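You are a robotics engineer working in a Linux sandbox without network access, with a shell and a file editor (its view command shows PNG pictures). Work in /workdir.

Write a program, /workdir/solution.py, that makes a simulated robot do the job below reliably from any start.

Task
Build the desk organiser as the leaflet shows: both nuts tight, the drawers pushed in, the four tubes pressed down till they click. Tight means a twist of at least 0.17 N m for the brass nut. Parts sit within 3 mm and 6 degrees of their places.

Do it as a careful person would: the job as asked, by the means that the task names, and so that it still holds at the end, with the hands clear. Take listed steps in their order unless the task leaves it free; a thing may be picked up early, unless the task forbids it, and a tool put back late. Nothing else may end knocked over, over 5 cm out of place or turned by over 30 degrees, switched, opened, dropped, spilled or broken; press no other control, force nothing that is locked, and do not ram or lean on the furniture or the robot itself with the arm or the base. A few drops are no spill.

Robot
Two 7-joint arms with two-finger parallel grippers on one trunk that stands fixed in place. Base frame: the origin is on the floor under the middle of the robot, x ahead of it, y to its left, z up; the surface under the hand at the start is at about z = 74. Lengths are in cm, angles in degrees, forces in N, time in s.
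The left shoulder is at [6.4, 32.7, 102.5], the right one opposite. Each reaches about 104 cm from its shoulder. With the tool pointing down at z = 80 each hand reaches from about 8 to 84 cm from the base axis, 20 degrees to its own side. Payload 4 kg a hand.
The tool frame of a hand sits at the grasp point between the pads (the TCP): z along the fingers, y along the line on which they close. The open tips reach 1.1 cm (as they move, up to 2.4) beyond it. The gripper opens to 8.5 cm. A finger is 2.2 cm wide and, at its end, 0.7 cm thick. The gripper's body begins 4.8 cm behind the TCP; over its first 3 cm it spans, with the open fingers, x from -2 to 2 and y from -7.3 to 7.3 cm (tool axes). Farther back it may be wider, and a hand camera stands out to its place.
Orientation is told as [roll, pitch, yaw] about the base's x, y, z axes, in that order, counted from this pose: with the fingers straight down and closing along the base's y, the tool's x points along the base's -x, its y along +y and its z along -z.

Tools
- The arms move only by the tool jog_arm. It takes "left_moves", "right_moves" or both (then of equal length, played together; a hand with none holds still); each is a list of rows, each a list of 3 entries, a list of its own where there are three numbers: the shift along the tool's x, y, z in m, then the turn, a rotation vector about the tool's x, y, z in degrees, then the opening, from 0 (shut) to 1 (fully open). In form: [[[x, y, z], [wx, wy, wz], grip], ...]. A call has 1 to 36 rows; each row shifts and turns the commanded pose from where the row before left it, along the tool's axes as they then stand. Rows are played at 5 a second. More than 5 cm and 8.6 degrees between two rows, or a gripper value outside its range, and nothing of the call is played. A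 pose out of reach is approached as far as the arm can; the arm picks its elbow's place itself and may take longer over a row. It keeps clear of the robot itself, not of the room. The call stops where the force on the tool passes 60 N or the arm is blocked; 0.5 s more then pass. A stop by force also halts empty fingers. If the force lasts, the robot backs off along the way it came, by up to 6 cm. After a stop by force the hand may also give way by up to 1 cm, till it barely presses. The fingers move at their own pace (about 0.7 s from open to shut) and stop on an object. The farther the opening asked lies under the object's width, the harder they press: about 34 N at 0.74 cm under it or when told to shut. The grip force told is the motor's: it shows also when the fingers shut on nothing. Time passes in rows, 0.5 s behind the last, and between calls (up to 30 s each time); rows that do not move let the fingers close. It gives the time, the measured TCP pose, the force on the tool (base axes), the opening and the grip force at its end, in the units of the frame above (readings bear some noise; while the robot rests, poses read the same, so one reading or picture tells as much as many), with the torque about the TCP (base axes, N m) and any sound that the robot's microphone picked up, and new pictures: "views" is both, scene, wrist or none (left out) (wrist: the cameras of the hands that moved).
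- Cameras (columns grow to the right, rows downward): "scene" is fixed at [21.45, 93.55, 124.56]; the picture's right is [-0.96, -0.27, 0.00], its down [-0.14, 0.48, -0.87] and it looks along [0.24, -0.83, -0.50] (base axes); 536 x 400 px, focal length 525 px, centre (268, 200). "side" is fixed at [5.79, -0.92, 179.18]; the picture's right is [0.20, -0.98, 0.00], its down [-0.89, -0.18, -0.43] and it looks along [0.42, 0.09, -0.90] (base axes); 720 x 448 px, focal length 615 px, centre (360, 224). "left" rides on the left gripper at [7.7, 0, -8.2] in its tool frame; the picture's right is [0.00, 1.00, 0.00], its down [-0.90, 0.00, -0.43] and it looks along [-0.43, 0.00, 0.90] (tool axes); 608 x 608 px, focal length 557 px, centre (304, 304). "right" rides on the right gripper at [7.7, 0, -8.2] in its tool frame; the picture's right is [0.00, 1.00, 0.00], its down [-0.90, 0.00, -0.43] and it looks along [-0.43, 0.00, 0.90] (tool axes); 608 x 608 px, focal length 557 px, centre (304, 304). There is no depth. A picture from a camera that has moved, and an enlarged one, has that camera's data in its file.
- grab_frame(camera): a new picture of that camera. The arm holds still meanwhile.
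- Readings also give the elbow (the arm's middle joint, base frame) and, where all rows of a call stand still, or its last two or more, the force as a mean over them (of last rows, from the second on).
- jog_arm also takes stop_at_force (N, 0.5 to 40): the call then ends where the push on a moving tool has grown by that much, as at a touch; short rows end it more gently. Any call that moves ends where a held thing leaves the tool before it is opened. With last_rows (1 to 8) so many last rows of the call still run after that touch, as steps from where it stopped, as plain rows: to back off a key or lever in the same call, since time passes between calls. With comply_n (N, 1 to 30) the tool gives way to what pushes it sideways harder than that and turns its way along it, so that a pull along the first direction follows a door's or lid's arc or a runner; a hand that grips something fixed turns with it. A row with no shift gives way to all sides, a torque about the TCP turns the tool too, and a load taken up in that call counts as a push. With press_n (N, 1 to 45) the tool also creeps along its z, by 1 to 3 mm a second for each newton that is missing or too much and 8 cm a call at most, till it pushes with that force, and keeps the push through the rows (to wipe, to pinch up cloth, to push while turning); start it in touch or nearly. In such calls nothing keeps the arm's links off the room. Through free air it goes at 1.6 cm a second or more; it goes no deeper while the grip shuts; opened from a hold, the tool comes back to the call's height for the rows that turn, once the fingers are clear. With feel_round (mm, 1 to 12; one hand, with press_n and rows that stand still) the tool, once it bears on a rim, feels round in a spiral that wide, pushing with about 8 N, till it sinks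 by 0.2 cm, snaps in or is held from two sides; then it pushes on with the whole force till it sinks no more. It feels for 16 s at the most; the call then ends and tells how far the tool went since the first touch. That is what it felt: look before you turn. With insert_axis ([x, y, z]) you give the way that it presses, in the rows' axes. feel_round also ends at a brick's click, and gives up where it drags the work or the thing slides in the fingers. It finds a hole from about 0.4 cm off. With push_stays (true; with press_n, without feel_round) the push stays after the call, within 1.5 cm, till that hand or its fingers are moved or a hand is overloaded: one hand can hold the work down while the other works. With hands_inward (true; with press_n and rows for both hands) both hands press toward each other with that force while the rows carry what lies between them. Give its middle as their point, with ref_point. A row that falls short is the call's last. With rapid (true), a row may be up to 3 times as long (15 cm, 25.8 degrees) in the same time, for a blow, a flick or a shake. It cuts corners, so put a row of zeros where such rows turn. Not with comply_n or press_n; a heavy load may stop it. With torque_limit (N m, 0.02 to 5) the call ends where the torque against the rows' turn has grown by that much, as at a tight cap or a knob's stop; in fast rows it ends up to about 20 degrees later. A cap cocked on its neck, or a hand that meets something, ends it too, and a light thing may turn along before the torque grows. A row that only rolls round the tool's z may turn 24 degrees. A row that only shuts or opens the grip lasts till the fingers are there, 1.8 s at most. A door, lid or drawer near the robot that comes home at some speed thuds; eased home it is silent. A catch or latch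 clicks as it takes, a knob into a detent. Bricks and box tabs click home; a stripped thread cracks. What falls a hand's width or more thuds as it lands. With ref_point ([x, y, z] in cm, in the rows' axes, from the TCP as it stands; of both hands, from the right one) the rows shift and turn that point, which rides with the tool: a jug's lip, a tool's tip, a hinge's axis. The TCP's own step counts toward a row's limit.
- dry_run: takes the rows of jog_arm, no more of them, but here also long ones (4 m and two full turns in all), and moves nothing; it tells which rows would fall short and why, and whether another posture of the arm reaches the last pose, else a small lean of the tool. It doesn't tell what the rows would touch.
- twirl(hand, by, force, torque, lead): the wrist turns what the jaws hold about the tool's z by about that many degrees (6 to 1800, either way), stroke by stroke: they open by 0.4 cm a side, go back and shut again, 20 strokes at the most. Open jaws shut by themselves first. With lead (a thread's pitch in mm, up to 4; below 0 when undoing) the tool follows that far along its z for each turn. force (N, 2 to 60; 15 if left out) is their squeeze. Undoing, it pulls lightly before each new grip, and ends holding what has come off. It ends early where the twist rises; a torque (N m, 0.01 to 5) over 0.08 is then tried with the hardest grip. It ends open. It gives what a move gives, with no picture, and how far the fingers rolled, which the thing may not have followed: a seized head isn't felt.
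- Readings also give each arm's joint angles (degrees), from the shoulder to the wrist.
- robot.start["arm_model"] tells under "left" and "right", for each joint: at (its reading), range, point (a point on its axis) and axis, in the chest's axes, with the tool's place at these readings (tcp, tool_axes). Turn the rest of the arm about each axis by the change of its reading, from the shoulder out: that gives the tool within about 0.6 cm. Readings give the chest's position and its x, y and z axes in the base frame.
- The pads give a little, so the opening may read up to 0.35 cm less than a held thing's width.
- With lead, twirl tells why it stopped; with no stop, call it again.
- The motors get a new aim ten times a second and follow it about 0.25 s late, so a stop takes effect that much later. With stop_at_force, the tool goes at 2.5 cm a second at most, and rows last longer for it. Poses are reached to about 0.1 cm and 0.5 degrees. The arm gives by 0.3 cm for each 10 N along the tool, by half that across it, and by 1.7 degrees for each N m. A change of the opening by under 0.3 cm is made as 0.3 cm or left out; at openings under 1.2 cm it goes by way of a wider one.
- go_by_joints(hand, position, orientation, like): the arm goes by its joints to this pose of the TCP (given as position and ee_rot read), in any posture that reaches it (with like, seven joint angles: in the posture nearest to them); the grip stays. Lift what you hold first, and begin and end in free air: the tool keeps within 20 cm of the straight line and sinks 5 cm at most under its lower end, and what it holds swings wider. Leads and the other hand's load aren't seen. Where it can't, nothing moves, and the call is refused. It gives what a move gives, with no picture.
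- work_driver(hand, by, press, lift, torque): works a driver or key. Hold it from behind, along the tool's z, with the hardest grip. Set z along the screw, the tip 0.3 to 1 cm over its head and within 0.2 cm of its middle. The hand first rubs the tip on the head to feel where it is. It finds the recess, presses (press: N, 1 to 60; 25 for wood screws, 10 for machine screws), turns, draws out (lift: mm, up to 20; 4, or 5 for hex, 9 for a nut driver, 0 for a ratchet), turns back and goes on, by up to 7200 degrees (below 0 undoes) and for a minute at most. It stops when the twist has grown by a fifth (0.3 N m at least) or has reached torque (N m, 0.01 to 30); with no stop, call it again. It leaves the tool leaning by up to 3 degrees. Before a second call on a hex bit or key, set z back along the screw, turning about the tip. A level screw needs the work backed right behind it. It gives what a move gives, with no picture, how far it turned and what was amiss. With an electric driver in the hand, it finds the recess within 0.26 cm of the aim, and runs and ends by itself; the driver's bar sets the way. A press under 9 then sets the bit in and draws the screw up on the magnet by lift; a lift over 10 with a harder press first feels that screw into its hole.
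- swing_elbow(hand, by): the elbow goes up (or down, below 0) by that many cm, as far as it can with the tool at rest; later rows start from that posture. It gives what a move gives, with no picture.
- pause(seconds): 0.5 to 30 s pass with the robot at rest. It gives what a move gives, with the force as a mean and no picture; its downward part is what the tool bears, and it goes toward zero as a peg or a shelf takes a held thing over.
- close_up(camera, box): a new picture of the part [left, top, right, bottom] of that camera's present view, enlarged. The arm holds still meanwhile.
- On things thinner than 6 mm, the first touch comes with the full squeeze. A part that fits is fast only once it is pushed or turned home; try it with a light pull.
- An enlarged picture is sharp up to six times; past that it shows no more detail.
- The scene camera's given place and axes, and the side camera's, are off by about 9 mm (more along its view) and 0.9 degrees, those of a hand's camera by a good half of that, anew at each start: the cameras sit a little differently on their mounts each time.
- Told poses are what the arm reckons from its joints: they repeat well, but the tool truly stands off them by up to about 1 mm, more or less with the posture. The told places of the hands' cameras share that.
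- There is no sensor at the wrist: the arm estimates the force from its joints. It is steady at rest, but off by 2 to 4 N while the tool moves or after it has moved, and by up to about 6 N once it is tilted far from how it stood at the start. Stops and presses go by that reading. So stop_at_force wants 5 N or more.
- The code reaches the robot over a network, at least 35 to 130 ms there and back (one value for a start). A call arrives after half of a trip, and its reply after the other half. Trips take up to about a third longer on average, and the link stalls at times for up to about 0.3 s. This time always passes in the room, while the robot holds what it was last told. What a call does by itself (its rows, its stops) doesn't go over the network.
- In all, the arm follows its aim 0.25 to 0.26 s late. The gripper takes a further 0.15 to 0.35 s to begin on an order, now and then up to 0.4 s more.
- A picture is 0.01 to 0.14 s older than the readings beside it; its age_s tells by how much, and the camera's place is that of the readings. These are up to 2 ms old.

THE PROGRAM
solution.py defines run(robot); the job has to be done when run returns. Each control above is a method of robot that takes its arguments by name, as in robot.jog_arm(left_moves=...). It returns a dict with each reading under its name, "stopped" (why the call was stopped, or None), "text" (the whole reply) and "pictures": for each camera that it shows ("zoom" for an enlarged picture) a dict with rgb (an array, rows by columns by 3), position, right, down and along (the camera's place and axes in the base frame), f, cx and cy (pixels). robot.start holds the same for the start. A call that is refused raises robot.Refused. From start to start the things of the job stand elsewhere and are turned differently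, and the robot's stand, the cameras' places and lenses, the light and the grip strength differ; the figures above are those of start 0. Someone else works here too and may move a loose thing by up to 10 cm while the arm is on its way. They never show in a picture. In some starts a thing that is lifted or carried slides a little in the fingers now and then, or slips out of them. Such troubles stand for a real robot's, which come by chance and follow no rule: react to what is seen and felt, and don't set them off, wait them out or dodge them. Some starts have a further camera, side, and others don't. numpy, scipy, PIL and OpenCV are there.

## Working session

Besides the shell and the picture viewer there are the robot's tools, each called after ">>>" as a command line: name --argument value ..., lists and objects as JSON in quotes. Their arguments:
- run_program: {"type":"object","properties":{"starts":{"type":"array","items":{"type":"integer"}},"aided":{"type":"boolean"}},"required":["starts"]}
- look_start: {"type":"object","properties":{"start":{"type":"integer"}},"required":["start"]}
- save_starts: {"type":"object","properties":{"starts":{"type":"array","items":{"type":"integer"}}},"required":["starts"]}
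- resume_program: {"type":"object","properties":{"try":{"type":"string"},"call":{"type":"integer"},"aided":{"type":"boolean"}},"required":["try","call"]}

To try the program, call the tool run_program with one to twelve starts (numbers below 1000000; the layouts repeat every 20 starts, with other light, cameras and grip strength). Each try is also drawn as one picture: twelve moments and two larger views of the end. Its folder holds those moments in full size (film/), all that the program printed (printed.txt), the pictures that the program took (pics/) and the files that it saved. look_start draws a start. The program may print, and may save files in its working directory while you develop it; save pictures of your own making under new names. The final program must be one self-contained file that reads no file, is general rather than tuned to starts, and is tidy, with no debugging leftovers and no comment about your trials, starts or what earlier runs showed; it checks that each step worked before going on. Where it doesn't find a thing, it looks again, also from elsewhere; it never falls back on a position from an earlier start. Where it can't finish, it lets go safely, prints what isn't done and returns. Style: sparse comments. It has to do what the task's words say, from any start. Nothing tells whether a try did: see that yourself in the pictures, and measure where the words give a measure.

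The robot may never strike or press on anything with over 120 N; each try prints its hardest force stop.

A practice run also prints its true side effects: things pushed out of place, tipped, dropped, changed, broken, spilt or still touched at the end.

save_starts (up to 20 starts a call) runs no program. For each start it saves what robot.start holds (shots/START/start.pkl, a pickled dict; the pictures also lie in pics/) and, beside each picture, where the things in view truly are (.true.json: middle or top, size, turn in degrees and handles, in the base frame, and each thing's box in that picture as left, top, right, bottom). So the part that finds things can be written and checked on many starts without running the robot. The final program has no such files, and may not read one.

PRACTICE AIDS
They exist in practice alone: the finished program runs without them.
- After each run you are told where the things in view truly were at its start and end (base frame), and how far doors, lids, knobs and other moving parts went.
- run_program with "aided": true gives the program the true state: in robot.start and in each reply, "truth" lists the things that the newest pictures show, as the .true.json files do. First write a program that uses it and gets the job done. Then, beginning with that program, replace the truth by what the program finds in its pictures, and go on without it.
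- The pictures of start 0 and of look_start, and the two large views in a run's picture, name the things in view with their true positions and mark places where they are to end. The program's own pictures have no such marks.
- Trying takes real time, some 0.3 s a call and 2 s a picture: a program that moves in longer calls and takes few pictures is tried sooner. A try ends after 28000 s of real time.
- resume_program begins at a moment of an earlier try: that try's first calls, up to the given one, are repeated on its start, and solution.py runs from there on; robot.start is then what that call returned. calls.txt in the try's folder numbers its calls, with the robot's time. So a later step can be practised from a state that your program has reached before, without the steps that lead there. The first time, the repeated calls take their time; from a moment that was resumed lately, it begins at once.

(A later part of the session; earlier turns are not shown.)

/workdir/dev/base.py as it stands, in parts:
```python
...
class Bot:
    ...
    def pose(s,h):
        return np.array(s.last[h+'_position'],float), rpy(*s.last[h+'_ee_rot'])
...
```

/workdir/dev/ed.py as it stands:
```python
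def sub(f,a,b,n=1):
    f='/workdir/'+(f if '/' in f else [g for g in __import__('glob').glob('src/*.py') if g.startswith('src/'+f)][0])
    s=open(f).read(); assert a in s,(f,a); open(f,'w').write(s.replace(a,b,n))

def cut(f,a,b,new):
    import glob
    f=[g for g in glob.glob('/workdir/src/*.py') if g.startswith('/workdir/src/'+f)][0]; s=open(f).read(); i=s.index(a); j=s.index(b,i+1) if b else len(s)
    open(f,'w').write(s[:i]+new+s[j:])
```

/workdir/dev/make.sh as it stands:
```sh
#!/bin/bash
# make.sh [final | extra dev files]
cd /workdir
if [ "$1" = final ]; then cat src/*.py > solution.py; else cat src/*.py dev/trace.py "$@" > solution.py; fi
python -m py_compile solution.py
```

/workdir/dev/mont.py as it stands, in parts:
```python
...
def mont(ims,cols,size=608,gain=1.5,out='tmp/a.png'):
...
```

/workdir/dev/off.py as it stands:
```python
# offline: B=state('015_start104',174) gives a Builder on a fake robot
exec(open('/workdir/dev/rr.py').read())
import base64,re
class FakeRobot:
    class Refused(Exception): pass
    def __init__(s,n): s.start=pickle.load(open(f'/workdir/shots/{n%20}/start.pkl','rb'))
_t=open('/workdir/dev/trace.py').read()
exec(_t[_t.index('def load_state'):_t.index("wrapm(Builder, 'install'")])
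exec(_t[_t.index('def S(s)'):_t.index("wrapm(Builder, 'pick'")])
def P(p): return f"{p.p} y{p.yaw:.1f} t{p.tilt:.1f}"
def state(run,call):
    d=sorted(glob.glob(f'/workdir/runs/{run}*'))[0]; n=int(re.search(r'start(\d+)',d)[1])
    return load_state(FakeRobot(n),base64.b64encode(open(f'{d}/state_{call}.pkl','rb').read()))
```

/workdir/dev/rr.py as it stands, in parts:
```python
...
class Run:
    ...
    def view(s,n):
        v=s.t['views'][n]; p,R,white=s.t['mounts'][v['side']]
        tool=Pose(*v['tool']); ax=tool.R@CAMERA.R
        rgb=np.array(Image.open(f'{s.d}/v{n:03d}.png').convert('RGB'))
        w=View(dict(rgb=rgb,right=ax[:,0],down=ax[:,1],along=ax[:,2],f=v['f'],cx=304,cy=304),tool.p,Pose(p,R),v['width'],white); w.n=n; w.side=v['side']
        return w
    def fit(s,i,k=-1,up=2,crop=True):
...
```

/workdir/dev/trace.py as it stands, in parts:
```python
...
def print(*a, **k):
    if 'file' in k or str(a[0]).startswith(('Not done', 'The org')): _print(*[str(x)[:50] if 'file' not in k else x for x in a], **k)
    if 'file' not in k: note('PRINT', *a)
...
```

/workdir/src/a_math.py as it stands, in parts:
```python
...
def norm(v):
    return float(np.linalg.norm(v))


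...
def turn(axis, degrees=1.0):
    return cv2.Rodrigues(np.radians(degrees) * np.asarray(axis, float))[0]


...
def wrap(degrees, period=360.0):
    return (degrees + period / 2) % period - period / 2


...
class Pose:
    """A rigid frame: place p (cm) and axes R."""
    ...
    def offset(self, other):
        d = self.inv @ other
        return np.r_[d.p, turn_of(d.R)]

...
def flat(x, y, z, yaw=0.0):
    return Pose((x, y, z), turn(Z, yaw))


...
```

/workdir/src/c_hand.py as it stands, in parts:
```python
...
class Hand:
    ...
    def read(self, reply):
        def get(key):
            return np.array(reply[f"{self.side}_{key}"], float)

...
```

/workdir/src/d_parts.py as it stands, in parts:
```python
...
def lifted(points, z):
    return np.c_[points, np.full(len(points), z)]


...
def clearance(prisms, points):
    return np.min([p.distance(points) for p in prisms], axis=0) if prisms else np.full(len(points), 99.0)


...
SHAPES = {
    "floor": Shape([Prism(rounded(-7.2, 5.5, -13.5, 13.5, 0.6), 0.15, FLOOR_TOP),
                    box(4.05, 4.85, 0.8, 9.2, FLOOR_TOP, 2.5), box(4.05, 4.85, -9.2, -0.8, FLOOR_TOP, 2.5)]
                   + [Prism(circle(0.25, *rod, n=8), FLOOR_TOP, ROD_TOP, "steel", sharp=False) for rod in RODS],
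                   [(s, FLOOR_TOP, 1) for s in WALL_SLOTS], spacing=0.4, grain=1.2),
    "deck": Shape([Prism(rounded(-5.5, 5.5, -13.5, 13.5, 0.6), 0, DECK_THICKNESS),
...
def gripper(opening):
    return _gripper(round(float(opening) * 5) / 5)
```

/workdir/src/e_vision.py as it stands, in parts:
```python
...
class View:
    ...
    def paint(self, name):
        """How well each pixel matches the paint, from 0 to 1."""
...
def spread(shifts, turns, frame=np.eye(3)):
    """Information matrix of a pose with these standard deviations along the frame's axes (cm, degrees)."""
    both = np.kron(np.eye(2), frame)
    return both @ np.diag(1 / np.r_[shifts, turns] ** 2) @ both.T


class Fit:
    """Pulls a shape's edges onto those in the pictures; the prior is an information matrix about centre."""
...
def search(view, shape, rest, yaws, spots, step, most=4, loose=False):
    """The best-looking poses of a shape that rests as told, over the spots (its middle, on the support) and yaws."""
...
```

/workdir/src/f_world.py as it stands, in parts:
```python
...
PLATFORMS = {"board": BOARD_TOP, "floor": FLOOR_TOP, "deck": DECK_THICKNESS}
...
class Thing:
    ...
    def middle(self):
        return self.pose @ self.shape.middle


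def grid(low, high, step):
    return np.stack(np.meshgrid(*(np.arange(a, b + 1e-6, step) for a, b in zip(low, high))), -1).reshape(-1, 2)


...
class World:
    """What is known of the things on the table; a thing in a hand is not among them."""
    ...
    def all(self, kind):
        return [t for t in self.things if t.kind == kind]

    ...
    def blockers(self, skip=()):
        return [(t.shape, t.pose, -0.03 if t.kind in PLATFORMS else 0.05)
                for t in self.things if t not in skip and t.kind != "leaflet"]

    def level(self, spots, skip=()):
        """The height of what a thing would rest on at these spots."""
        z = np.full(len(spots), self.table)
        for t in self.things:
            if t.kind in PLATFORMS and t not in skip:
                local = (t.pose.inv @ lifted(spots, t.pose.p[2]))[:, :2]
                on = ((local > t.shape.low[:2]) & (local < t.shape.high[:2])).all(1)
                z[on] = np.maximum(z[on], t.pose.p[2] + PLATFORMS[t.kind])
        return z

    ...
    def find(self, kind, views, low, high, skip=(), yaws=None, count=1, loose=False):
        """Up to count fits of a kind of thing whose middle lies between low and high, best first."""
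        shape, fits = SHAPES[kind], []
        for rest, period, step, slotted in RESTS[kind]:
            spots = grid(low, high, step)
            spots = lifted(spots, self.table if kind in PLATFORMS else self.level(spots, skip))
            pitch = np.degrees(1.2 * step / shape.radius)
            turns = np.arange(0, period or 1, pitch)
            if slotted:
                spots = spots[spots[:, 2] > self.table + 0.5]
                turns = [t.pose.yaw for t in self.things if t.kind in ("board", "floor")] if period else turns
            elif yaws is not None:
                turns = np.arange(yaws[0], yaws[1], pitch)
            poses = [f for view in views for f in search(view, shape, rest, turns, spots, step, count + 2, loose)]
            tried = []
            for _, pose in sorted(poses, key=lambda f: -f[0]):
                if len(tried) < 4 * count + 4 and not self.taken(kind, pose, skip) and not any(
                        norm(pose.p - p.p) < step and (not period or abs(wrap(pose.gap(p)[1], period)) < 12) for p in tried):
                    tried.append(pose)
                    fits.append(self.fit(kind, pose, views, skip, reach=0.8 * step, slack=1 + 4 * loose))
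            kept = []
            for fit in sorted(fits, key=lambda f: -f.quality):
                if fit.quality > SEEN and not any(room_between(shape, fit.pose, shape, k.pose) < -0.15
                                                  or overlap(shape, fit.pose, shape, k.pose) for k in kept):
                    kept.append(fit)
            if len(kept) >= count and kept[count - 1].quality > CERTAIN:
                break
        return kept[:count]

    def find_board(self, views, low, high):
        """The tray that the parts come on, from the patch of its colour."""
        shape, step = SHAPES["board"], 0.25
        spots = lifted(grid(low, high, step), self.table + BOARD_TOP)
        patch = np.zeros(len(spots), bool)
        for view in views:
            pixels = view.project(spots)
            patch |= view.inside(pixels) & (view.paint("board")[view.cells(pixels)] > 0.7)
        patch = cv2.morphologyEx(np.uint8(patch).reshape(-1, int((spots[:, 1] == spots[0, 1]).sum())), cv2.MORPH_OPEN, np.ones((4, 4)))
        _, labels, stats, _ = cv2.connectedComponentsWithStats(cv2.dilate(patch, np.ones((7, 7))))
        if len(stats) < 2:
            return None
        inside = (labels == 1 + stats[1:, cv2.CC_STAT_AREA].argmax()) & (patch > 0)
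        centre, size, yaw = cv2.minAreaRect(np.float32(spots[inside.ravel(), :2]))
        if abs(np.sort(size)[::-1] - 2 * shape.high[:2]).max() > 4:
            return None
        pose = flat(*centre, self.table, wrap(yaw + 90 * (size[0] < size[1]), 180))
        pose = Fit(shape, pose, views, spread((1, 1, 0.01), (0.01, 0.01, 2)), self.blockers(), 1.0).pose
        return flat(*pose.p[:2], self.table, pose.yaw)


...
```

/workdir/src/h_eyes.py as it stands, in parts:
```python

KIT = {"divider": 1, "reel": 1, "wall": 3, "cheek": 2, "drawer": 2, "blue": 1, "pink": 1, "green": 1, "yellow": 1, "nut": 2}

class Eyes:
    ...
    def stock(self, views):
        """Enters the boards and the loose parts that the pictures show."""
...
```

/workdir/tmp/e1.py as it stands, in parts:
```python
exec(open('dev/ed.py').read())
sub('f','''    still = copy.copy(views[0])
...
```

View /workdir/tmp/a.png

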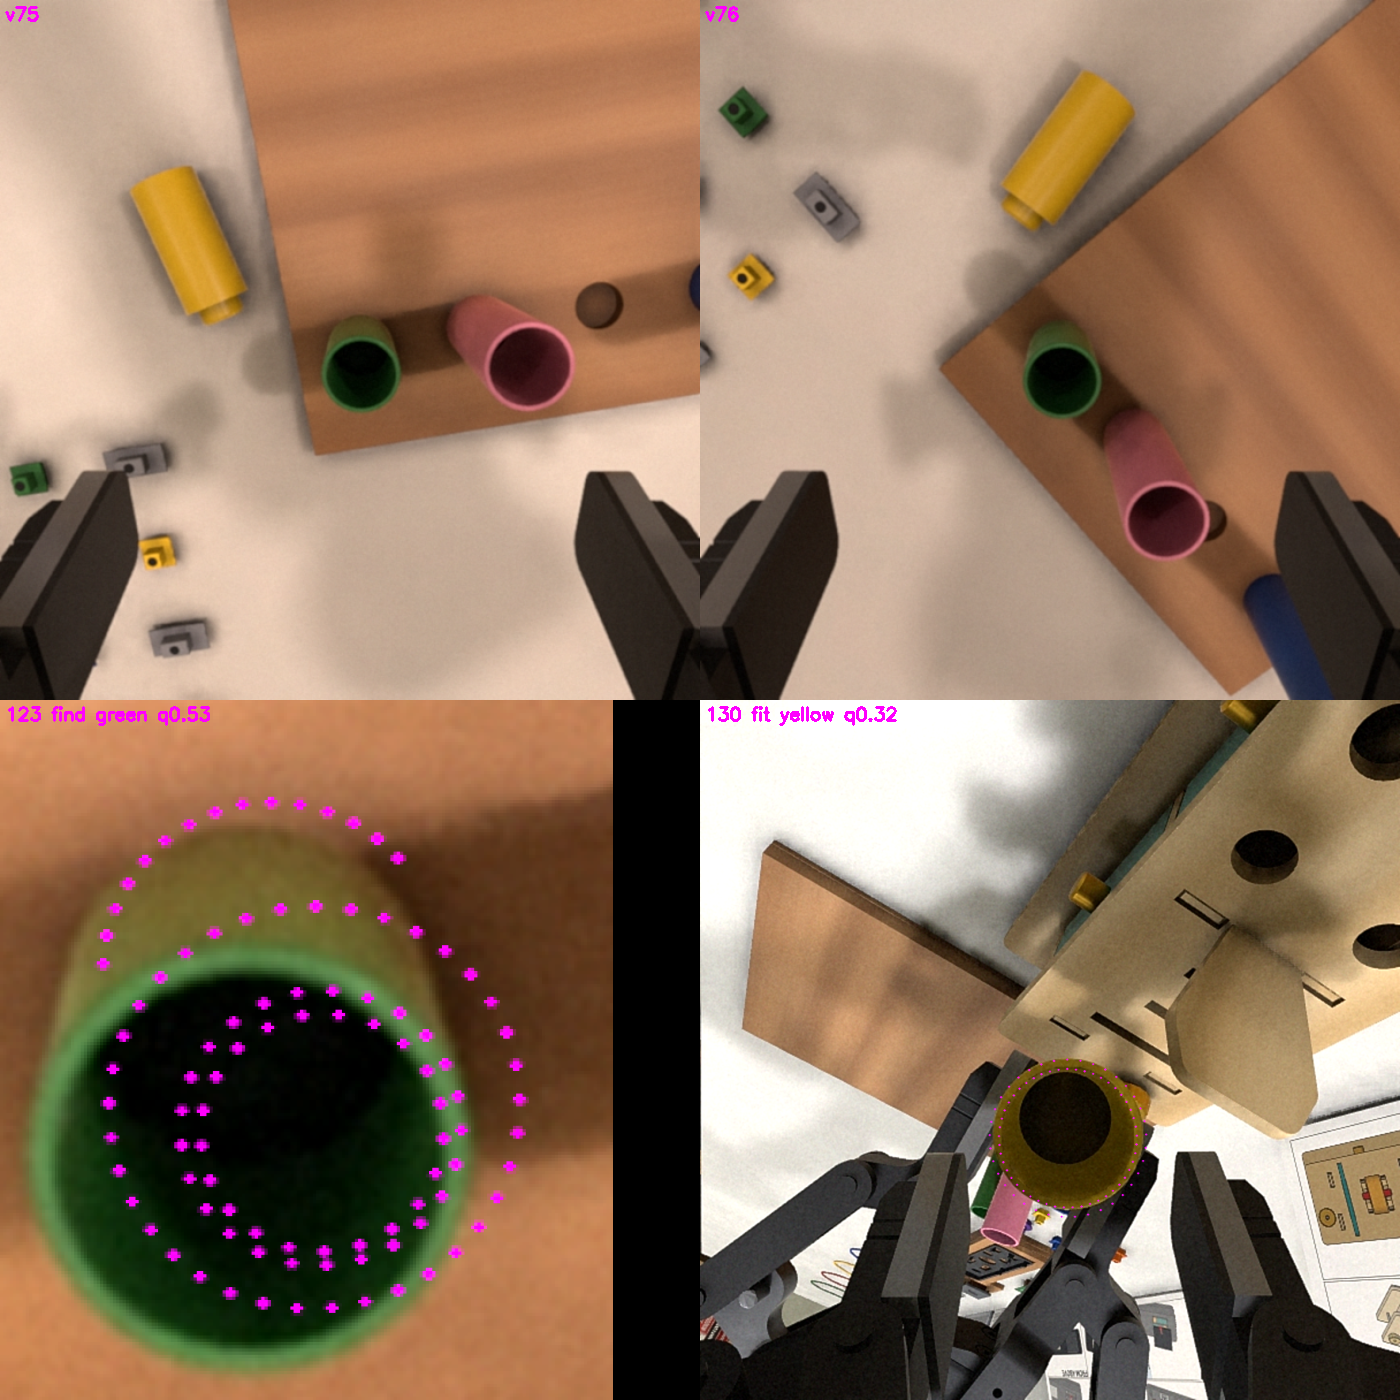

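```bash
cd /workdir && python - <<'E'
exec(open('dev/off.py').read())
B=state('019_start111',54)
print([(t.kind,t.pose.p.round(1)) for t in B.world.things if t.kind in('board','floor','deck')])
R=Run('019_start111')
vs=[R.view(n) for n in (5,6,11,12)]
ims=[]
for v in vs:
    ims.append((f'v{v.n}',v.rgb)); 
for v in vs:
    p=v.paint('board'); ims.append(('paint',np.uint8(np.dstack([p]*3)*255)))
mont(ims,4,400)
E
cat src/e_vision.py | head -130
```

```text
[('deck', array([29.8,  1.7, 73.9])), ('floor', array([44.7,  1.1, 73.9])), ('board', array([39.1, 30.3, 74. ]))]


# Each paint is a stretch in (log red/green, log green/blue) with the table as white, and a width.
PAINTS = {
    "table": ((-0.01, -0.02), (0.04, 0.07), 0.04), "wood": ((0.10, 0.18), (0.26, 0.48), 0.03),
    "board": ((0.21, 0.18), (0.33, 0.38), 0.025), "tape": ((0.25, 0.58), (0.34, 0.9), 0.05),
    "brass": ((0.14, 0.7), (0.38, 1.25), 0.13), "yellow": ((0.22, 0.85), (0.26, 1.9), 0.08),
    "red": ((0.65, 0.2), (1.2, 0.15), 0.15), "pink": ((0.42, -0.05), (0.72, -0.2), 0.1),
    "blue": ((0.0, -0.26), (-0.6, -0.75), 0.13), "teal": ((-0.2, 0.12), (-1.0, 0.0), 0.1),
    "green": ((-0.2, 0.45), (-0.7, 1.0), 0.16),
}
TONES = np.float32([[0.35, 0.5, 0.15], [1.2, -1.2, 0], [0.35, 0.35, -0.7]])
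DIRECTIONS = 8


def white_of(pictures):
    pixels = np.vstack([cv2.resize(np.float32(rgb), None, fx=0.25, fy=0.25, interpolation=cv2.INTER_AREA).reshape(-1, 3)
                        for rgb in pictures]) + 1
    grey = pixels[(pixels.max(1) < 1.3 * pixels.min(1)) & (pixels.max(1) < 252)]
    if len(grey) < 200:
        return vec(135, 132, 120)
    return np.median(grey[grey[:, 1] >= np.percentile(grey[:, 1], 60)], axis=0)


class View:
    """A picture from a hand camera, with the tool pose at which it was taken."""

    def __init__(self, picture, tcp, mount, opening, white=None):
        axes = Rotation.from_matrix(np.array([picture["right"], picture["down"], picture["along"]]).T).as_matrix()
        self.tool = Pose(tcp, axes @ CAMERA.R.T)
        self.camera = self.tool @ mount
        self.f, self.centre = picture["f"], vec(picture["cx"], picture["cy"]) - 0.5
        self.rgb, self.fingers = np.asarray(picture["rgb"]), gripper(opening)
        self.white = white_of([self.rgb]) if white is None else white
        self.size = vec(*self.rgb.shape[1::-1])
        self.smooth = cv2.GaussianBlur(np.float32(self.rgb), (0, 0), 0.8) + 12
        self.paints = {}

    def project(self, points):
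        q = (points - self.camera.p) @ self.camera.R
        return q[..., :2] / np.maximum(q[..., 2:], 0.5) * self.f + self.centre

    def on_level(self, pixels, z):
        pixels = np.atleast_2d(pixels)
        rays = lifted((pixels - self.centre) / self.f, 1) @ self.camera.R.T
        return self.camera.p + rays * ((z - self.camera.p[2]) / np.minimum(rays[:, 2:], -0.05))

    def inside(self, pixels, border=3):
        return ((pixels > border) & (pixels < self.size - 1 - border)).all(-1)

    def scale(self, point):
        return self.f / max(norm(point - self.camera.p), 1.0)

    def blind(self):
        """The fingers and the picture's border."""
        mask = np.ones(self.rgb.shape[:2], np.uint8)
        mask[2:-2, 2:-2] = 0
        for prism in self.fingers.prisms[5:]:
            cv2.fillConvexPoly(mask, cv2.convexHull(np.int32(self.project(self.tool @ prism.corners))), 1)
        return cv2.dilate(mask, np.ones((5, 5), np.uint8)) > 0

    def chroma(self):
        logs = np.log(cv2.GaussianBlur(np.float32(self.rgb), (0, 0), 1.1) / np.float32(self.white) + 0.06)
        return logs[..., :2] - logs[..., 1:]

    def paint(self, name):
        """How well each pixel matches the paint, from 0 to 1."""
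        if name not in self.paints:
            a, b, width = map(np.float32, PAINTS[name])
            d = self.chroma - a
            d -= np.clip(d @ (b - a) / ((b - a) @ (b - a)), 0, 1)[..., None] * (b - a)
            match = 1 / (1 + ((d * d).sum(2) / (1.7 * width) ** 2) ** 3)
            if name == "brass":
                glare = (self.smooth[..., 1] > 1.55 * self.white[1]) & (self.chroma[..., 1] > 0.08) & (self.chroma[..., 0] < 0.1)
                match = np.maximum(match, np.float32(0.8) * glare)
            self.paints[name] = np.where(self.blind, np.float32(0.5), match)
        return self.paints[name]

    def edge_gaps(self):
        """For each direction, the distance from each pixel to the next edge that runs across it."""
        tones = cv2.transform(np.log(self.smooth), TONES)
        dx, dy = (cv2.Sobel(tones, -1, *d, scale=0.125) for d in ((1, 0), (0, 1)))
        xx, yy, xy = (dx * dx).sum(2), (dy * dy).sum(2), (dx * dy).sum(2)
        way = 0.5 * np.arctan2(2 * xy, xx - yy)
        size = np.sqrt(np.hypot(2 * xy, xx - yy))
        low = max(0.018, 2.5 * float(np.median(size)))
        edges = cv2.Canny(*(np.int16(1000 * size * f(way)) for f in (np.cos, np.sin)), 1000 * low, 1800 * low, L2gradient=True)
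        edges = (edges > 0) & ~self.blind
        return np.array([cv2.distanceTransform(np.uint8(~(edges & (abs(wrap(way / np.pi * DIRECTIONS - k, DIRECTIONS)) < 0.95))),
                                               cv2.DIST_L2, 3) for k in range(DIRECTIONS)])

    def cells(self, pixels):
        column, row = np.moveaxis(np.clip(pixels + 0.5, 0, self.size - 1).astype(int), -1, 0)
        return row, column

    def unhidden(self, points, blockers):
        """Which points are in the picture and not behind the fingers or the (shape, pose, margin) blockers."""
        seen = self.inside(self.project(points))
        for shape, pose, margin in [(self.fingers, self.tool, 0.06), *blockers]:
            eye, local = pose.inv @ self.camera.p, pose.inv @ points
            if not seen.any():
                break
            if np.linalg.norm(np.cross(unit(local[seen] - eye), shape.middle - eye), axis=1).min() > shape.radius + 0.3:
                continue
            for prism in shape.prisms:
                if prism.distance(eye[None])[0] > 1.5:
                    seen[seen] = ~prism.hides(eye, local[seen], margin)
        return seen

    def visible_edges(self, shape, pose, blockers):
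        e = shape.edges
        e = e[facing(e, unit(pose.inv @ self.camera.p - e[:, :3]))]
        return e[self.unhidden(pose @ e[:, :3], [*itself(shape, pose), *blockers])]

    def colour_match(self, shape, pose, blockers):
        """The paint of each visible point of the shape's faces, and how well the picture matches it."""
        s = shape.skin
        keep = ((unit(pose.inv @ self.camera.p - s[:, :3]) * s[:, 3:]).sum(1) > 0.25) & (shape.paints != "steel")
        keep[keep] = self.unhidden(pose @ s[keep, :3], [*itself(shape, pose), *blockers])
        return shape.paints[keep], self.match(shape.paints[keep], pose @ s[keep, :3])

    def match(self, paints, points):
        row, column = self.cells(self.project(points))
        match = np.zeros(row.shape)
        for name in np.unique(paints):
            match[..., paints == name] = self.paint(name)[row[..., paints == name], column[..., paints == name]]
        return match
```

View /workdir/tmp/a.png

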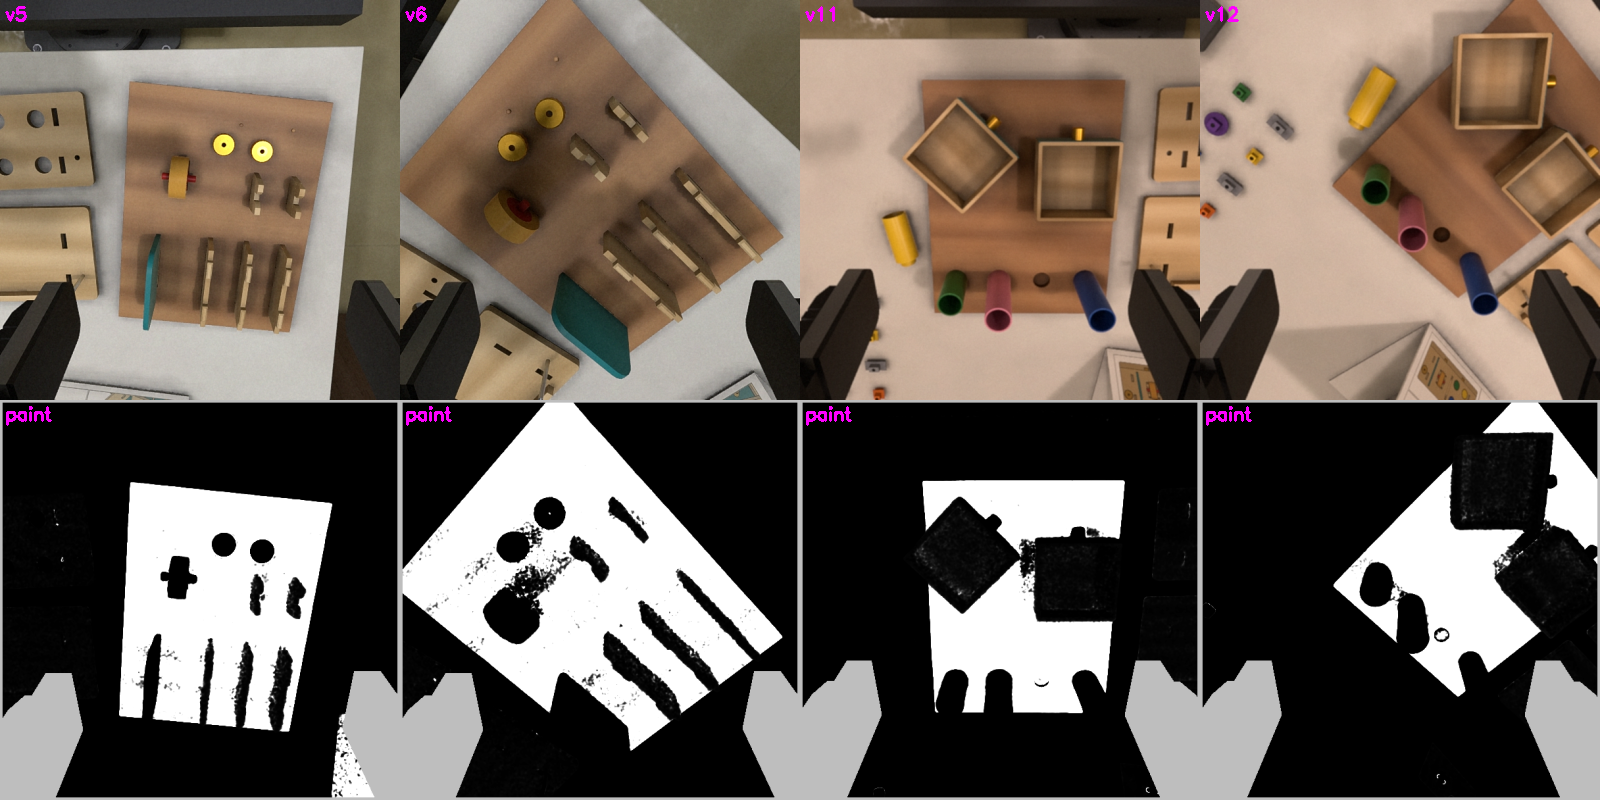

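```bash
cd /workdir && sed -n 130,330p src/e_vision.py; ls dev; ls runs
```

```text
        return match

    def across(self, edges, pose):
        """Pixels of the edge points and the picture's directions across them (for a hole's rim: inward)."""
        points = pose @ edges[:, :3]
        pixels = self.project(points)
        along = unit(self.project(points + 0.01 * edges[:, 3:6] @ pose.R.T) - pixels)
        normals = np.c_[-along[:, 1], along[:, 0]]
        flip = ((self.project(points + 0.01 * edges[:, 6:9] @ pose.R.T) - pixels) * normals).sum(1) < 0
        return pixels, np.where(flip[:, None], -normals, normals)

    def find_edges(self, edges, pose, reach):
        """Looks across each edge point for the picture's edge: its pixel, the direction across it, and a weight."""
        pixels, normals = self.across(edges, pose)
        ticks = np.arange(-np.ceil(reach) - 2.5, np.ceil(reach) + 2.6, 0.5)
        along = np.c_[normals[:, 1], -normals[:, 0]]
        profile = 0
        for side in (-1.5, 0, 1.5):
            at = np.float32(pixels[:, None] + normals[:, None] * ticks[:, None] + side * along[:, None])
            profile += cv2.remap(self.smooth, at[..., 0], at[..., 1], cv2.INTER_CUBIC, borderMode=cv2.BORDER_REPLICATE) / 3
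        rise, level, ticks = profile[:, 2:] - profile[:, :-2], profile[:, 1:-1], ticks[1:-1]
        slope = (rise / level) @ TONES.T
        strength = np.linalg.norm(slope, axis=2) * np.where((edges[:, 12:] == 2) & (slope[..., 0] > 0), 0.4, 1)
        here = strength[:, 3:-3]
        merit = np.where((here >= strength[:, 2:-4]) & (here > strength[:, 4:-2]) & (here > 0.012),
                         np.sqrt(np.minimum(here, 0.15)) * np.exp(-(ticks[3:-3] / reach) ** 2), 0)
        row, best = np.arange(len(edges)), merit.argmax(1) + 3
        weights = (merit.max(1) > 0) * np.clip(strength[row, best] / 0.05, 0, 1)
        # Relative contrast peaks on an edge's dark side; the plain contrast gives its true place.
        near = rise[row[:, None], best[:, None] + np.arange(-3, 4)] / level[row, best][:, None]
        plain = ((near @ TONES.T) * slope[row, best][:, None]).sum(2)
        peak = plain[:, 1:-1].argmax(1) + 1
        a, b, c = (plain[row, peak + k] for k in (-1, 0, 1))
        shift = ticks[best + peak - 3] + np.clip(0.25 * (a - c) / np.minimum(a - 2 * b + c, -1e-9), -0.3, 0.3)
        return pixels + normals * shift[:, None], normals, weights


def itself(shape, pose):
    return [(member, pose @ place, -0.025) for member, place in shape.members]


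def facing(edges, to_eye):
    a, b, kind = (to_eye * edges[:, 6:9]).sum(-1), (to_eye * edges[:, 9:12]).sum(-1), edges[:, 12]
    return (np.choose(kind.astype(int), (np.maximum(a, b) > 0, a * b < 0, b > 0.2, np.minimum(a, b) > 0))
            & (abs((to_eye * edges[:, 3:6]).sum(-1)) < 0.97))


def spread(shifts, turns, frame=np.eye(3)):
    """Information matrix of a pose with these standard deviations along the frame's axes (cm, degrees)."""
    both = np.kron(np.eye(2), frame)
    return both @ np.diag(1 / np.r_[shifts, turns] ** 2) @ both.T


class Fit:
    """Pulls a shape's edges onto those in the pictures; the prior is an information matrix about centre."""

    def __init__(self, shape, pose, views, prior, blockers=(), reach=0.4, centre=None):
        self.shape, self.views, self.blockers = shape, views, blockers
        centre = centre or pose
        for k, share in enumerate((1, 1, 0.6, 0.4, 0.25, 0.15, 0.1, 0.1)):
            if k in (0, 2, 5):
                seen = [(view, view.visible_edges(shape, pose, blockers)) for view in views]
                seen = [(view, edges) for view, edges in seen if len(edges) > 3]
            found = []
            for view, edges in seen:
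                pixels = max(2.0, share * reach * view.scale(pose @ shape.middle))
                found.append((view, edges[:, :3], pixels, *view.find_edges(edges, pose, pixels)))
            for _ in range(3):
                information, pull, support = prior.copy(), prior @ pose.offset(centre), [np.zeros(1)]
                for view, local, pixels, targets, normals, weights in found:
                    q = view.camera.inv @ (pose @ local)
                    miss = ((targets - view.project(pose @ local)) * normals).sum(1)
                    grad = view.f / q[:, 2:] * np.c_[normals, -(normals * q[:, :2]).sum(1) / q[:, 2]] @ view.camera.R.T @ pose.R
                    J = np.c_[grad, np.radians(np.cross(local, grad))]
                    w = weights / (1 + (miss / (0.3 * pixels)) ** 2) ** 2 / max(1.0, 0.3 * pixels) ** 2 / max(1.0, len(miss) / 40)
                    information += J.T @ (J * w[:, None])
                    pull += J.T @ (w * miss)
                    support.append(np.minimum(weights * 2, 1) * (abs(miss) < max(1.2, 0.035 * view.scale(pose @ shape.middle))))
                pose = pose.nudged(np.linalg.solve(information, pull))
        support = np.concatenate(support)
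        self.pose, self.information, self.support, self.count = pose, information, float(support.mean()), len(support)

    def colour(self):
        paints, match = map(np.concatenate, zip(*(v.colour_match(self.shape, self.pose, self.blockers) for v in self.views)))
        _, kind, counts = np.unique(paints, return_inverse=True, return_counts=True)
        weight = counts[kind] ** -0.5
        return float((match @ weight + 0.25) / (weight.sum() + 0.5))

    @property
    def quality(self):
        return self.support * min(1.0, self.colour / 0.9) * self.count / (self.count + 4)


def some(rows, n):
    return np.random.default_rng(0).permutation(len(rows))[:n]


def colour_merit(view, shape, rows, R, p):
    """For many poses (R, p) at once: how well the faces' colours match."""
    skin, paints = shape.skin[rows], shape.paints[rows]
    eye = np.einsum("nji,nj->ni", R, view.camera.p - p)
    weight = np.clip(unit(eye) @ skin[:, 3:].T, 0, 0.5) + 1e-4
    match = view.match(paints, skin[:, :3] @ R.transpose(0, 2, 1) + p[:, None])
    return (match * weight).sum(1) / weight.sum(1)


def edge_merit(view, shape, rows, R, p, slack):
    """For many poses at once: the share of the edges that have a picture's edge within the slack."""
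    edges = shape.edges[rows]
    eye = np.einsum("nji,nj->ni", R, view.camera.p - p)
    n, m = np.nonzero(facing(edges, unit(eye[:, None] - edges[:, :3])))
    points = np.einsum("kij,kj->ki", R[n], edges[m, :3]) + p[n]
    pixels = view.project(points)
    along = view.project(points + 0.01 * np.einsum("kij,kj->ki", R[n], edges[m, 3:6])) - pixels
    way = np.round(np.arctan2(along[:, 0], -along[:, 1]) / np.pi * DIRECTIONS).astype(int) % DIRECTIONS
    row, column = view.cells(pixels)
    reach = np.maximum(slack * view.f / np.linalg.norm(eye, axis=1), 1.5)[n]
    match = np.where(view.blind[row, column], 0.35, 1 / (1 + (view.edge_gaps[way, row, column] / reach) ** 2))
    return np.bincount(n, match, len(p)) / (np.bincount(n, minlength=len(p)) + 1)


def search(view, shape, rest, yaws, spots, step, most=4, loose=False):
    """The best-looking poses of a shape that rests as told, over the spots (its middle, on the support) and yaws."""
    rest = rest.shifted(-(rest @ shape.middle) * (1, 1, 0))
    spots = spots[view.inside(view.project(spots + rest @ shape.middle), 0)]
    skin = np.flatnonzero(((rest @ shape.skin[:, :3])[:, 2] > 0.05) & (shape.skin[:, 3:] @ rest.R[2] > -0.5)
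                          & (shape.paints != "steel"))
    edges = np.flatnonzero((rest @ shape.edges[:, :3])[:, 2] > -0.05)
    skin, edges = skin[some(skin, 90)], edges[some(edges, 260)]
    present = np.max([view.paint(name) * ~view.blind for name in np.unique(shape.paints[skin])], axis=0)
    size = 2 * int(min(0.4 * shape.radius, 2.0) * view.scale(view.on_level(view.centre, 76)[0])) + 1
    spots = spots[cv2.blur(present, (size, size))[view.cells(view.project(spots + rest @ shape.middle))] > 0.12]
    if not len(spots):
        return []

    def poses(states):
        R = Rotation.from_euler("xyz", states[:, 3:], degrees=True).as_matrix()
        return R @ rest.R, states[:, :3] + R @ rest.p

    def best(states, n, faces, rims=0, slack=0.0):
        merit = []
        for part in np.array_split(states, len(states) // 3000 + 1):
            R, p = poses(part)
            merit.append(np.minimum(colour_merit(view, shape, skin[:faces], R, p), 0.9)
                         * (edge_merit(view, shape, edges[:rims], R, p, slack) if rims else 1))
        merit = np.concatenate(merit)
        order = np.argsort(-merit)[:n]
        order = order[merit[order] > 0.55 * merit.max()]
        return states[order], merit[order]

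    states = np.array([np.c_[spots, np.zeros((len(spots), 2)), np.full(len(spots), yaw)] for yaw in yaws]).reshape(-1, 6)
    states, _ = best(states, 30000, 20)
    states, _ = best(states, 2500, 20, 50, step)
    states, _ = best(states, 600, 60, 260, 0.7 * step)
    seeds = []
    for state in states:
        if len(seeds) < 3 * most and all(norm(state[:2] - s[:2]) > 2 * step or abs(wrap(state[5] - s[5])) > 30 for s in seeds):
            seeds.append(state)
    rng = np.random.default_rng(0)
    swing = np.degrees(1 / shape.radius)
    scatter = step * vec(1, 1, loose, loose * swing, loose * swing, swing * (len(yaws) > 1))
    found = []
    for state in seeds:
        for share in (0.7, 0.5, 0.35, 0.2) * (1 + loose):
            (state,), (merit,) = best(np.vstack([state, state + share * scatter * rng.normal(size=(40, 6))]),
                                      1, 60, 260, share * step)
        R, p = poses(state[None])
        found.append((merit, Pose(p[0], R[0])))
    return sorted(found, key=lambda f: -f[0])[:2 * most]


def best_of(view, shape, pose, R, p, steps, blockers, slack, most=4):
    """Those of the poses (R, p) near a pose whose edges match best, and whose steps from it differ by more than one."""
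    rows = np.flatnonzero(view.unhidden(pose @ shape.edges[:, :3], [*itself(shape, pose), *blockers]))
    merit = edge_merit(view, shape, rows[some(rows, 200)], R, p, slack)
    best = []
    for i in np.argsort(-merit)[:300]:
        if len(best) < most and all(norm(steps[i] - steps[k]) > 1 for k in best):
            best.append(i)
    return [Pose(p[i], R[i]) for i in best]


def slides(view, shape, pose, point, tool, blockers):
    """The best-looking poses of a held shape that has slid down between the pads, or turned there about the point."""
    steps = np.array([s for s in itertools.product(np.arange(-0.9, 1, 0.15), np.arange(0, 1.9, 0.15), np.arange(-24, 25, 3))
                      if abs(s[0]) < 0.2 + 0.6 * s[1]])
    R = Rotation.from_rotvec(np.outer(steps[:, 2], tool.R[:, 1]), degrees=True).as_matrix() @ pose.R
    p = pose @ point + steps[:, :2] @ tool.R[:, ::2].T - R @ point
    return best_of(view, shape, pose, R, p, steps / (0.35, 0.35, 7), blockers, 0.1)


def shoves(view, shape, pose, blockers):
    """The best-looking poses of a shape that has been pushed a little way over the table."""
    point = view.on_level(view.centre, pose.p[2] + 4)[0]
    steps = np.array(list(itertools.product(np.arange(-1.4, 1.5, 0.2), np.arange(-1.4, 1.5, 0.2), np.arange(-7.5, 8, 1.5))))
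    R = Rotation.from_rotvec(np.outer(steps[:, 2], Z), degrees=True).as_matrix()
    p = point + lifted(steps[:, :2], 0) + R @ (pose.p - point)
    return best_of(view, shape, pose, R @ pose.R, p, steps / (0.5, 0.5, 3.5), blockers, 0.12)
base.py
dbg.py
ed.py
exp_noise.py
geo1.py
lg.sh
lib.py
make.sh
mont.py
off.py
resume.sh
rr.py
sm.py
summ.py
trace.py
truth.py
v3.py
002_start0
003_start0
004_start0
005_start0
006_start0
007_start0
008_start0
009_start0
010_start0
011_start0
012_start0
013_start0
014_start0
015_start101
015_start102
015_start103
015_start104
016_start106
016_start117
016_start123
016_start124
017_start105
017_start107
017_start126
017_start137
017_start141
017_start142
018_start105
019_start108
019_start109
019_start110
019_start111
019_start112
019_start113
```

```bash
cd /workdir && cat dev/lib.py dev/truth.py | head -60; cat > dev/stock.py <<'E'
# offline survey test: python dev/stock.py RUN...
import sys,time
exec(open('/workdir/dev/off.py').read())
def test(run):
    R=Run(run); d=R.d
    first=min(int(re.search(r'state_(\d+)',f)[1]) for f in glob.glob(d+'/state_*.pkl'))
    B=state(run,first); old=[t for t in B.world.things if t.kind not in('floor','deck','leaflet')]
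    B.world.things=[t for t in B.world.things if t.kind in('floor','deck','leaflet')]
    ns=next(f['views'] for f in R.t['fits'] if f['tag']=='find' and len(f['views'])>=4)
    views=[R.view(n) for n in ns]
    q={}
    find=World.find
    def f(s,kind,*a,**k):
        r=find(s,kind,*a,**k)
        for x in r: q[tuple(x.pose.p)]=x.quality
        return r
    World.find=f; t0=time.process_time(); B.stock(views); World.find=find
    out=[]
    for t in B.world.things:
        if t.kind in('floor','deck','leaflet'): continue
        g=min([norm(o.middle-t.middle) for o in old if o.kind==t.kind],default=99); k=q.get(tuple(t.pose.p),1)
        if g>0.4 or k<0.72 or 8<t.pose.tilt: out.append(f"{t.kind}{'*' if g>0.4 else ''} {t.middle.round(1)} t{t.pose.tilt:.0f} q{k:.2f}")
    miss={k:n-len(B.world.all(k)) for k,n in {**KIT,'board':2}.items() if n!=len(B.world.all(k))}
    print(run,f'{time.process_time()-t0:.0f}s',miss or '',' | '.join(out),flush=True)
for r in sys.argv[1:]: test(r)
E
python - <<'E'
exec(open('dev/ed.py').read())
sub('f','''        patch = cv2.morphologyEx(np.uint8(patch).reshape(-1, int((spots[:, 1] == spots[0, 1]).sum())), cv2.MORPH_OPEN, np.ones((4, 4)))
        _, labels, stats, _ = cv2.connectedComponentsWithStats(cv2.dilate(patch, np.ones((7, 7))))
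        if len(stats) < 2:
            return None
        inside = (labels == 1 + stats[1:, cv2.CC_STAT_AREA].argmax()) & (patch > 0)
        centre, size, yaw = cv2.minAreaRect(np.float32(spots[inside.ravel(), :2]))
        if abs(np.sort(size)[::-1] - 2 * shape.high[:2]).max() > 4:
            return None
        pose = flat(*centre, self.table, wrap(yaw + 90 * (size[0] < size[1]), 180))
        pose = Fit(shape, pose, views, spread((1, 1, 0.01), (0.01, 0.01, 2)), self.blockers(), 1.0).pose
        return flat(*pose.p[:2], self.table, pose.yaw)
''','''        patch = np.float32(patch).reshape(-1, int((spots[:, 1] == spots[0, 1]).sum()))
        window, best = lifted(grid((-20, -20), (20, 20), step), 0), []
        for yaw in range(-30, 31, 2):
            inside = np.clip((shape.high - abs(window @ turn(Z, yaw)))[:, :2].min(1) + 0.5, 0, 1)
            cover = cv2.filter2D(patch, -1, np.float32(inside / inside.sum()).reshape(161, 161), borderType=cv2.BORDER_CONSTANT)
            best.append((cover.max(), flat(*spots[cover.argmax(), :2], self.table, yaw)))
        cover, pose = max(best, key=lambda b: b[0])
        if cover < 0.35:
            return None
        pose = Fit(shape, pose, views, spread((1, 1, 0.01), (0.01, 0.01, 2)), self.blockers(), 1.0).pose
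        return flat(*pose.p[:2], self.table, pose.yaw)
''')
E
dev/make.sh; python dev/stock.py 019_start111
```

```text
import glob,pickle,sys,time,json
sys.path.insert(0,'/workdir/dev')
from mont import mont
exec(''.join(open(f).read() for f in sorted(glob.glob('/workdir/src/*.py'))))
np.set_printoptions(precision=2,suppress=True,linewidth=200)
def overlay(view,items,blockers=(),up=2,gain=1.4):
    im=cv2.resize(np.clip(view.rgb*gain,0,255).astype(np.uint8),None,fx=up,fy=up,interpolation=cv2.INTER_CUBIC)
    for shape,pose in items:
        e=view.visible_edges(shape,pose,blockers)
        for u in view.project(pose@e[:,:3]): cv2.circle(im,tuple(int(v) for v in np.round(((u+.5)*up-.5)*16)),18,(255,0,255),-1,cv2.LINE_AA,4)
    return im
KIND={'organiser floor':'floor','handled deck':'deck','side wall':'wall','little drawer':'drawer','brass nut':'nut','forked cheek':'cheek','note divider':'divider','tape reel':'reel','pencil tube':'tube'}
def true_things(things):
    out=[]
    for t in things:
        k=KIND.get(t['name'])
        if not k: continue
        if k=='tube': k='yellow' if t['size'][2]<8 else 'tall'
        sh=SHAPES['blue' if k=='tall' else k]
        P=flat(*t['centre'],t['yaw']+90)
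        out.append((k,P@Pose(-sh.middle),t))
    return out
019_start111 21s  board* [ 38.8 -27.4  74.6] t0 q1.00 | cheek* [35.7 34.8 76.9] t0 q0.94 | drawer* [ 34.2 -21.4  77.4] t0 q0.94 | drawer* [ 31.7 -34.   77.4] t0 q0.92 | blue* [ 48.9 -19.1  79.4] t0 q0.74 | pink* [ 48.8 -30.3  79.5] t0 q0.89 | green* [ 48.8 -35.9  78. ] t0 q0.69 | yellow [ 43.1 -42.6  75.4] t90 q0.69
```

```bash
cd /workdir && python - <<'E'
exec(open('dev/ed.py').read())
sub('f','''            pitch = np.degrees(1.2 * step / shape.radius)
''','''            for t in self.things:
                if t not in skip and t.kind not in PLATFORMS and t.kind != "leaflet":
                    spots = spots[clearance(t.shape.prisms, t.pose.inv @ (spots + 0.3 * Z)) > 0.1]
            pitch = np.degrees(1.2 * step / shape.radius)
''')
sub('h','''KIT = {"divider": 1, "reel": 1, "wall": 3, "cheek": 2, "drawer": 2,''','''KIT = {"divider": 1, "reel": 1, "drawer": 2, "wall": 3, "cheek": 2,''')
E
(python dev/stock.py 015_start101 015_start102 015_start103 015_start104 016_start106 016_start117 016_start123 016_start124 017_start105 017_start107 > tmp/s1.txt 2>&1 &  python dev/stock.py 017_start126 017_start137 017_start141 017_start142 019_start108 019_start109 019_start110 019_start111 019_start112 019_start113 > tmp/s2.txt 2>&1; wait); cat tmp/s1.txt tmp/s2.txt
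```

```text
015_start101 19s  
015_start102 20s  reel [54.5 23.2 76.8] t0 q0.71
015_start103 75s  board* [53.1 29.2 73.6] t0 q1.00 | divider [60.5 21.3 77.7] t0 q0.67 | reel [47.7 25.  77. ] t0 q0.68 | drawer [ 42.  -23.2  76.3] t179 q0.68 | drawer [ 54.8 -37.5  76. ] t179 q0.67 | wall [61.5 32.1 76.3] t0 q0.68 | wall [61.  27.3 76.2] t0 q0.68 | wall [62.2 37.1 76.3] t0 q0.67 | cheek* [ 58.2 -35.1  74.5] t90 q0.72 | blue [ 62.8 -19.   79.2] t179 q0.63 | pink [ 76.6 -29.4  74.5] t90 q0.64 | green [ 64.4 -36.   77.6] t180 q0.58 | yellow [ 63.5 -24.6  76.9] t0 q0.66 | nut [44.6 34.8 74.9] t0 q0.65 | nut [42.9 29.9 74.9] t0 q0.60
015_start104 44s  drawer* [ 46.3 -30.3  76. ] t0 q0.56
016_start106 32s  green [ 62.  -37.8  75.3] t90 q0.66 | yellow [ 52.8 -52.7  75.4] t90 q0.64 | nut [50.4 32.2 75.2] t90 q0.62
016_start117 42s  pink [ 53.9 -35.5  79.9] t180 q0.72 | green [ 54.  -40.9  77.6] t0 q0.57 | yellow [ 56.  -47.7  75.1] t90 q0.62 | nut [43.6 39.3 74.5] t180 q0.83
016_start123 28s  pink [ 76.  -29.6  75.4] t90 q0.93
016_start124 56s  reel [45.6 34.6 76.9] t0 q0.70 | drawer [ 46.3 -30.4  76. ] t0 q0.69
017_start105 26s  board* [ 59.1 -27.3  74.7] t0 q1.00 | reel [53.4 24.3 76.9] t0 q0.68 | drawer* [ 54.4 -33.6  77.3] t0 q0.90 | drawer* [ 55.1 -20.7  77.3] t1 q0.89 | blue* [ 69.1 -19.1  79.4] t0 q0.85 | pink* [ 69.1 -30.3  79.4] t0 q0.95 | green* [ 69.1 -35.9  78. ] t0 q0.78 | yellow [ 54.  -43.4  75.4] t90 q0.75
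017_start107 29s  pink [ 79.3 -37.7  75.4] t90 q0.88 | yellow [ 53.1 -49.6  75.4] t90 q0.65
017_start126 29s  green [ 61.9 -37.9  75.5] t90 q0.65 | yellow [ 52.6 -52.7  75.5] t90 q0.72 | nut [50.4 32.2 75.3] t90 q0.71
017_start137 46s  reel [40.2 19.6 77.8] t0 q0.56 | wall [53.4 32.2 77.5] t0 q0.71 | wall [53.1 23.1 77.5] t1 q0.68 | yellow [ 56.1 -47.8  75.6] t90 q0.77 | nut* [42.9 39.5 74.8] t180 q0.67 | nut [34.  29.9 76.1] t0 q0.66
017_start141 24s  reel [49.1 24.  76.9] t0 q0.69
017_start142 21s  
019_start108 23s  reel [56.6 34.3 76.9] t0 q0.72
019_start109 29s  reel [34.8 23.6 76.9] t0 q0.71 | yellow [ 34.2 -43.5  75.5] t90 q0.78
019_start110 27s  yellow [ 38.9 -53.2  75.4] t91 q0.83
019_start111 41s  board* [ 38.8 -27.4  74.6] t0 q1.00 | drawer* [ 34.2 -21.4  77.4] t0 q0.94 | drawer* [ 31.7 -34.   77.4] t0 q0.92 | cheek* [35.7 34.8 76.9] t0 q0.94 | blue* [ 48.9 -19.1  79.4] t0 q0.74 | pink* [ 48.8 -30.3  79.5] t0 q0.89 | green* [ 48.8 -35.9  78. ] t0 q0.69 | yellow [ 43.1 -42.6  75.4] t90 q0.69
019_start112 34s  green [ 76.5 -29.1  75.5] t90 q0.65 | yellow [ 60.3 -33.8  75.5] t90 q0.73
019_start113 37s  reel [34.2 13.4 76.8] t0 q0.62 | pink [ 55.1 -46.9  75.4] t90 q0.95
```

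```bash
cd /workdir && grep -h -B1 "not seen in the other" runs/0{15,16,17,19}*/log.txt | cut -c1-200; python - <<'E'
exec(open('dev/rr.py').read())
import re
for d in sorted(glob.glob('runs/01[5679]_*')):
    R=Run(d)
    for i,f in enumerate(R.t['fits']):
        if f['tag']=='fit' and len(f['views'])==3 and f['before']:
            vs=[R.view(n) for n in f['views']]
            for v,c in zip(vs,f['cams']): v.camera=Pose(*c)
            bl=[(SHAPES.get(k) or gripper(k),Pose(p,Rr),m) for k,p,Rr,m in f['blockers']]
            W=World(); pose=Pose(*f['before']); out=[]
            for reach,slack in((0.4,2),(0.2,1),(0.3,0.6)):
                g=W.fit(f['kind'],pose,vs,extra=bl,reach=reach,slack=slack); out.append(f"s{g.support:.2f} {pose.offset(g.pose)[:3]}")
            print(d[5:],i,f['kind'],' | '.join(out))
E
```

```text
[1559 c568 cpu394]   FIT 299 fit yellow [103] [41.5  -5.87 89.32] y-12.2 t58.2 q0.25 s0.50 c0.48 n87 d[ 0.12 -0.08 -0.2   0.12  0.14 -0.  ]
[1559 c568 cpu394] PRINT yellow tube: the yellow is not seen in the other hand
--
[1127 c435 cpu166]   FIT 130 fit yellow [82, 83, 84] [40.39 -0.03 89.83] y-36.9 t58.3 q0.32 s0.50 c0.59 n173 d[-0.04 -0.04  0.43  0.62  0.03 -0.  ]
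[1127 c435 cpu166] PRINT yellow tube: the yellow is not seen in the other hand
--
[1099 c413 cpu100]   FIT 119 fit yellow [78, 79, 80] [46.18  4.71 89.82] y-12.2 t58.0 q0.33 s0.44 c0.69 n173 d[-0.03  0.04  0.46  0.38  0.46 -0.  ]
[1099 c413 cpu100] PRINT yellow tube: the yellow is not seen in the other hand
--
[1184 c457 cpu108]   FIT 127 fit yellow [87, 88, 89] [45.97  4.85 89.97] y-11.9 t57.8 q0.32 s0.49 c0.61 n173 d[-0.07  0.04  0.69  0.22  0.6  -0.  ]
[1184 c457 cpu108] PRINT yellow tube: the yellow is not seen in the other hand
017_start107 114 yellow s0.90 [-0.07 -0.03 -0.01] | s0.90 [-0.06 -0.02 -0.  ] | s0.90 [-0.05 -0.03  0.  ]
017_start107 129 pink s0.92 [0.04 0.1  0.08] | s0.90 [0.02 0.1  0.06] | s0.88 [0.01 0.11 0.07]
019_start110 122 yellow s0.87 [ 0.    0.01 -0.09] | s0.87 [ 0.02  0.01 -0.09] | s0.86 [0.02 0.02 0.  ]
019_start111 130 yellow s0.50 [-0.04 -0.04  0.43] | s0.63 [0.   0.03 0.02] | s0.85 [-0.07 -0.1   0.03]
019_start111 137 yellow s0.90 [-0.03 -0.09 -0.02] | s0.91 [-0.03 -0.09 -0.02] | s0.91 [-0.03 -0.09 -0.02]
019_start112 110 green s0.75 [-0.13  0.08 -0.02] | s0.75 [-0.12  0.08 -0.01] | s0.75 [-0.1   0.07  0.  ]
019_start112 119 yellow s0.44 [-0.03  0.04  0.46] | s0.47 [-0.05 -0.01  0.09] | s0.43 [-0.03  0.04  0.17]
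019_start112 127 yellow s0.49 [-0.07  0.04  0.69] | s0.48 [-0.03  0.02  0.29] | s0.45 [-0.04  0.03  0.27]
019_start112 133 yellow s0.79 [ 0.05  0.02 -0.06] | s0.79 [ 0.07  0.04 -0.06] | s0.80 [ 0.08  0.04 -0.06]
019_start113 124 pink s0.74 [ 0.01 -0.01  0.03] | s0.73 [0.01 0.01 0.02] | s0.72 [0.01 0.01 0.02]
```

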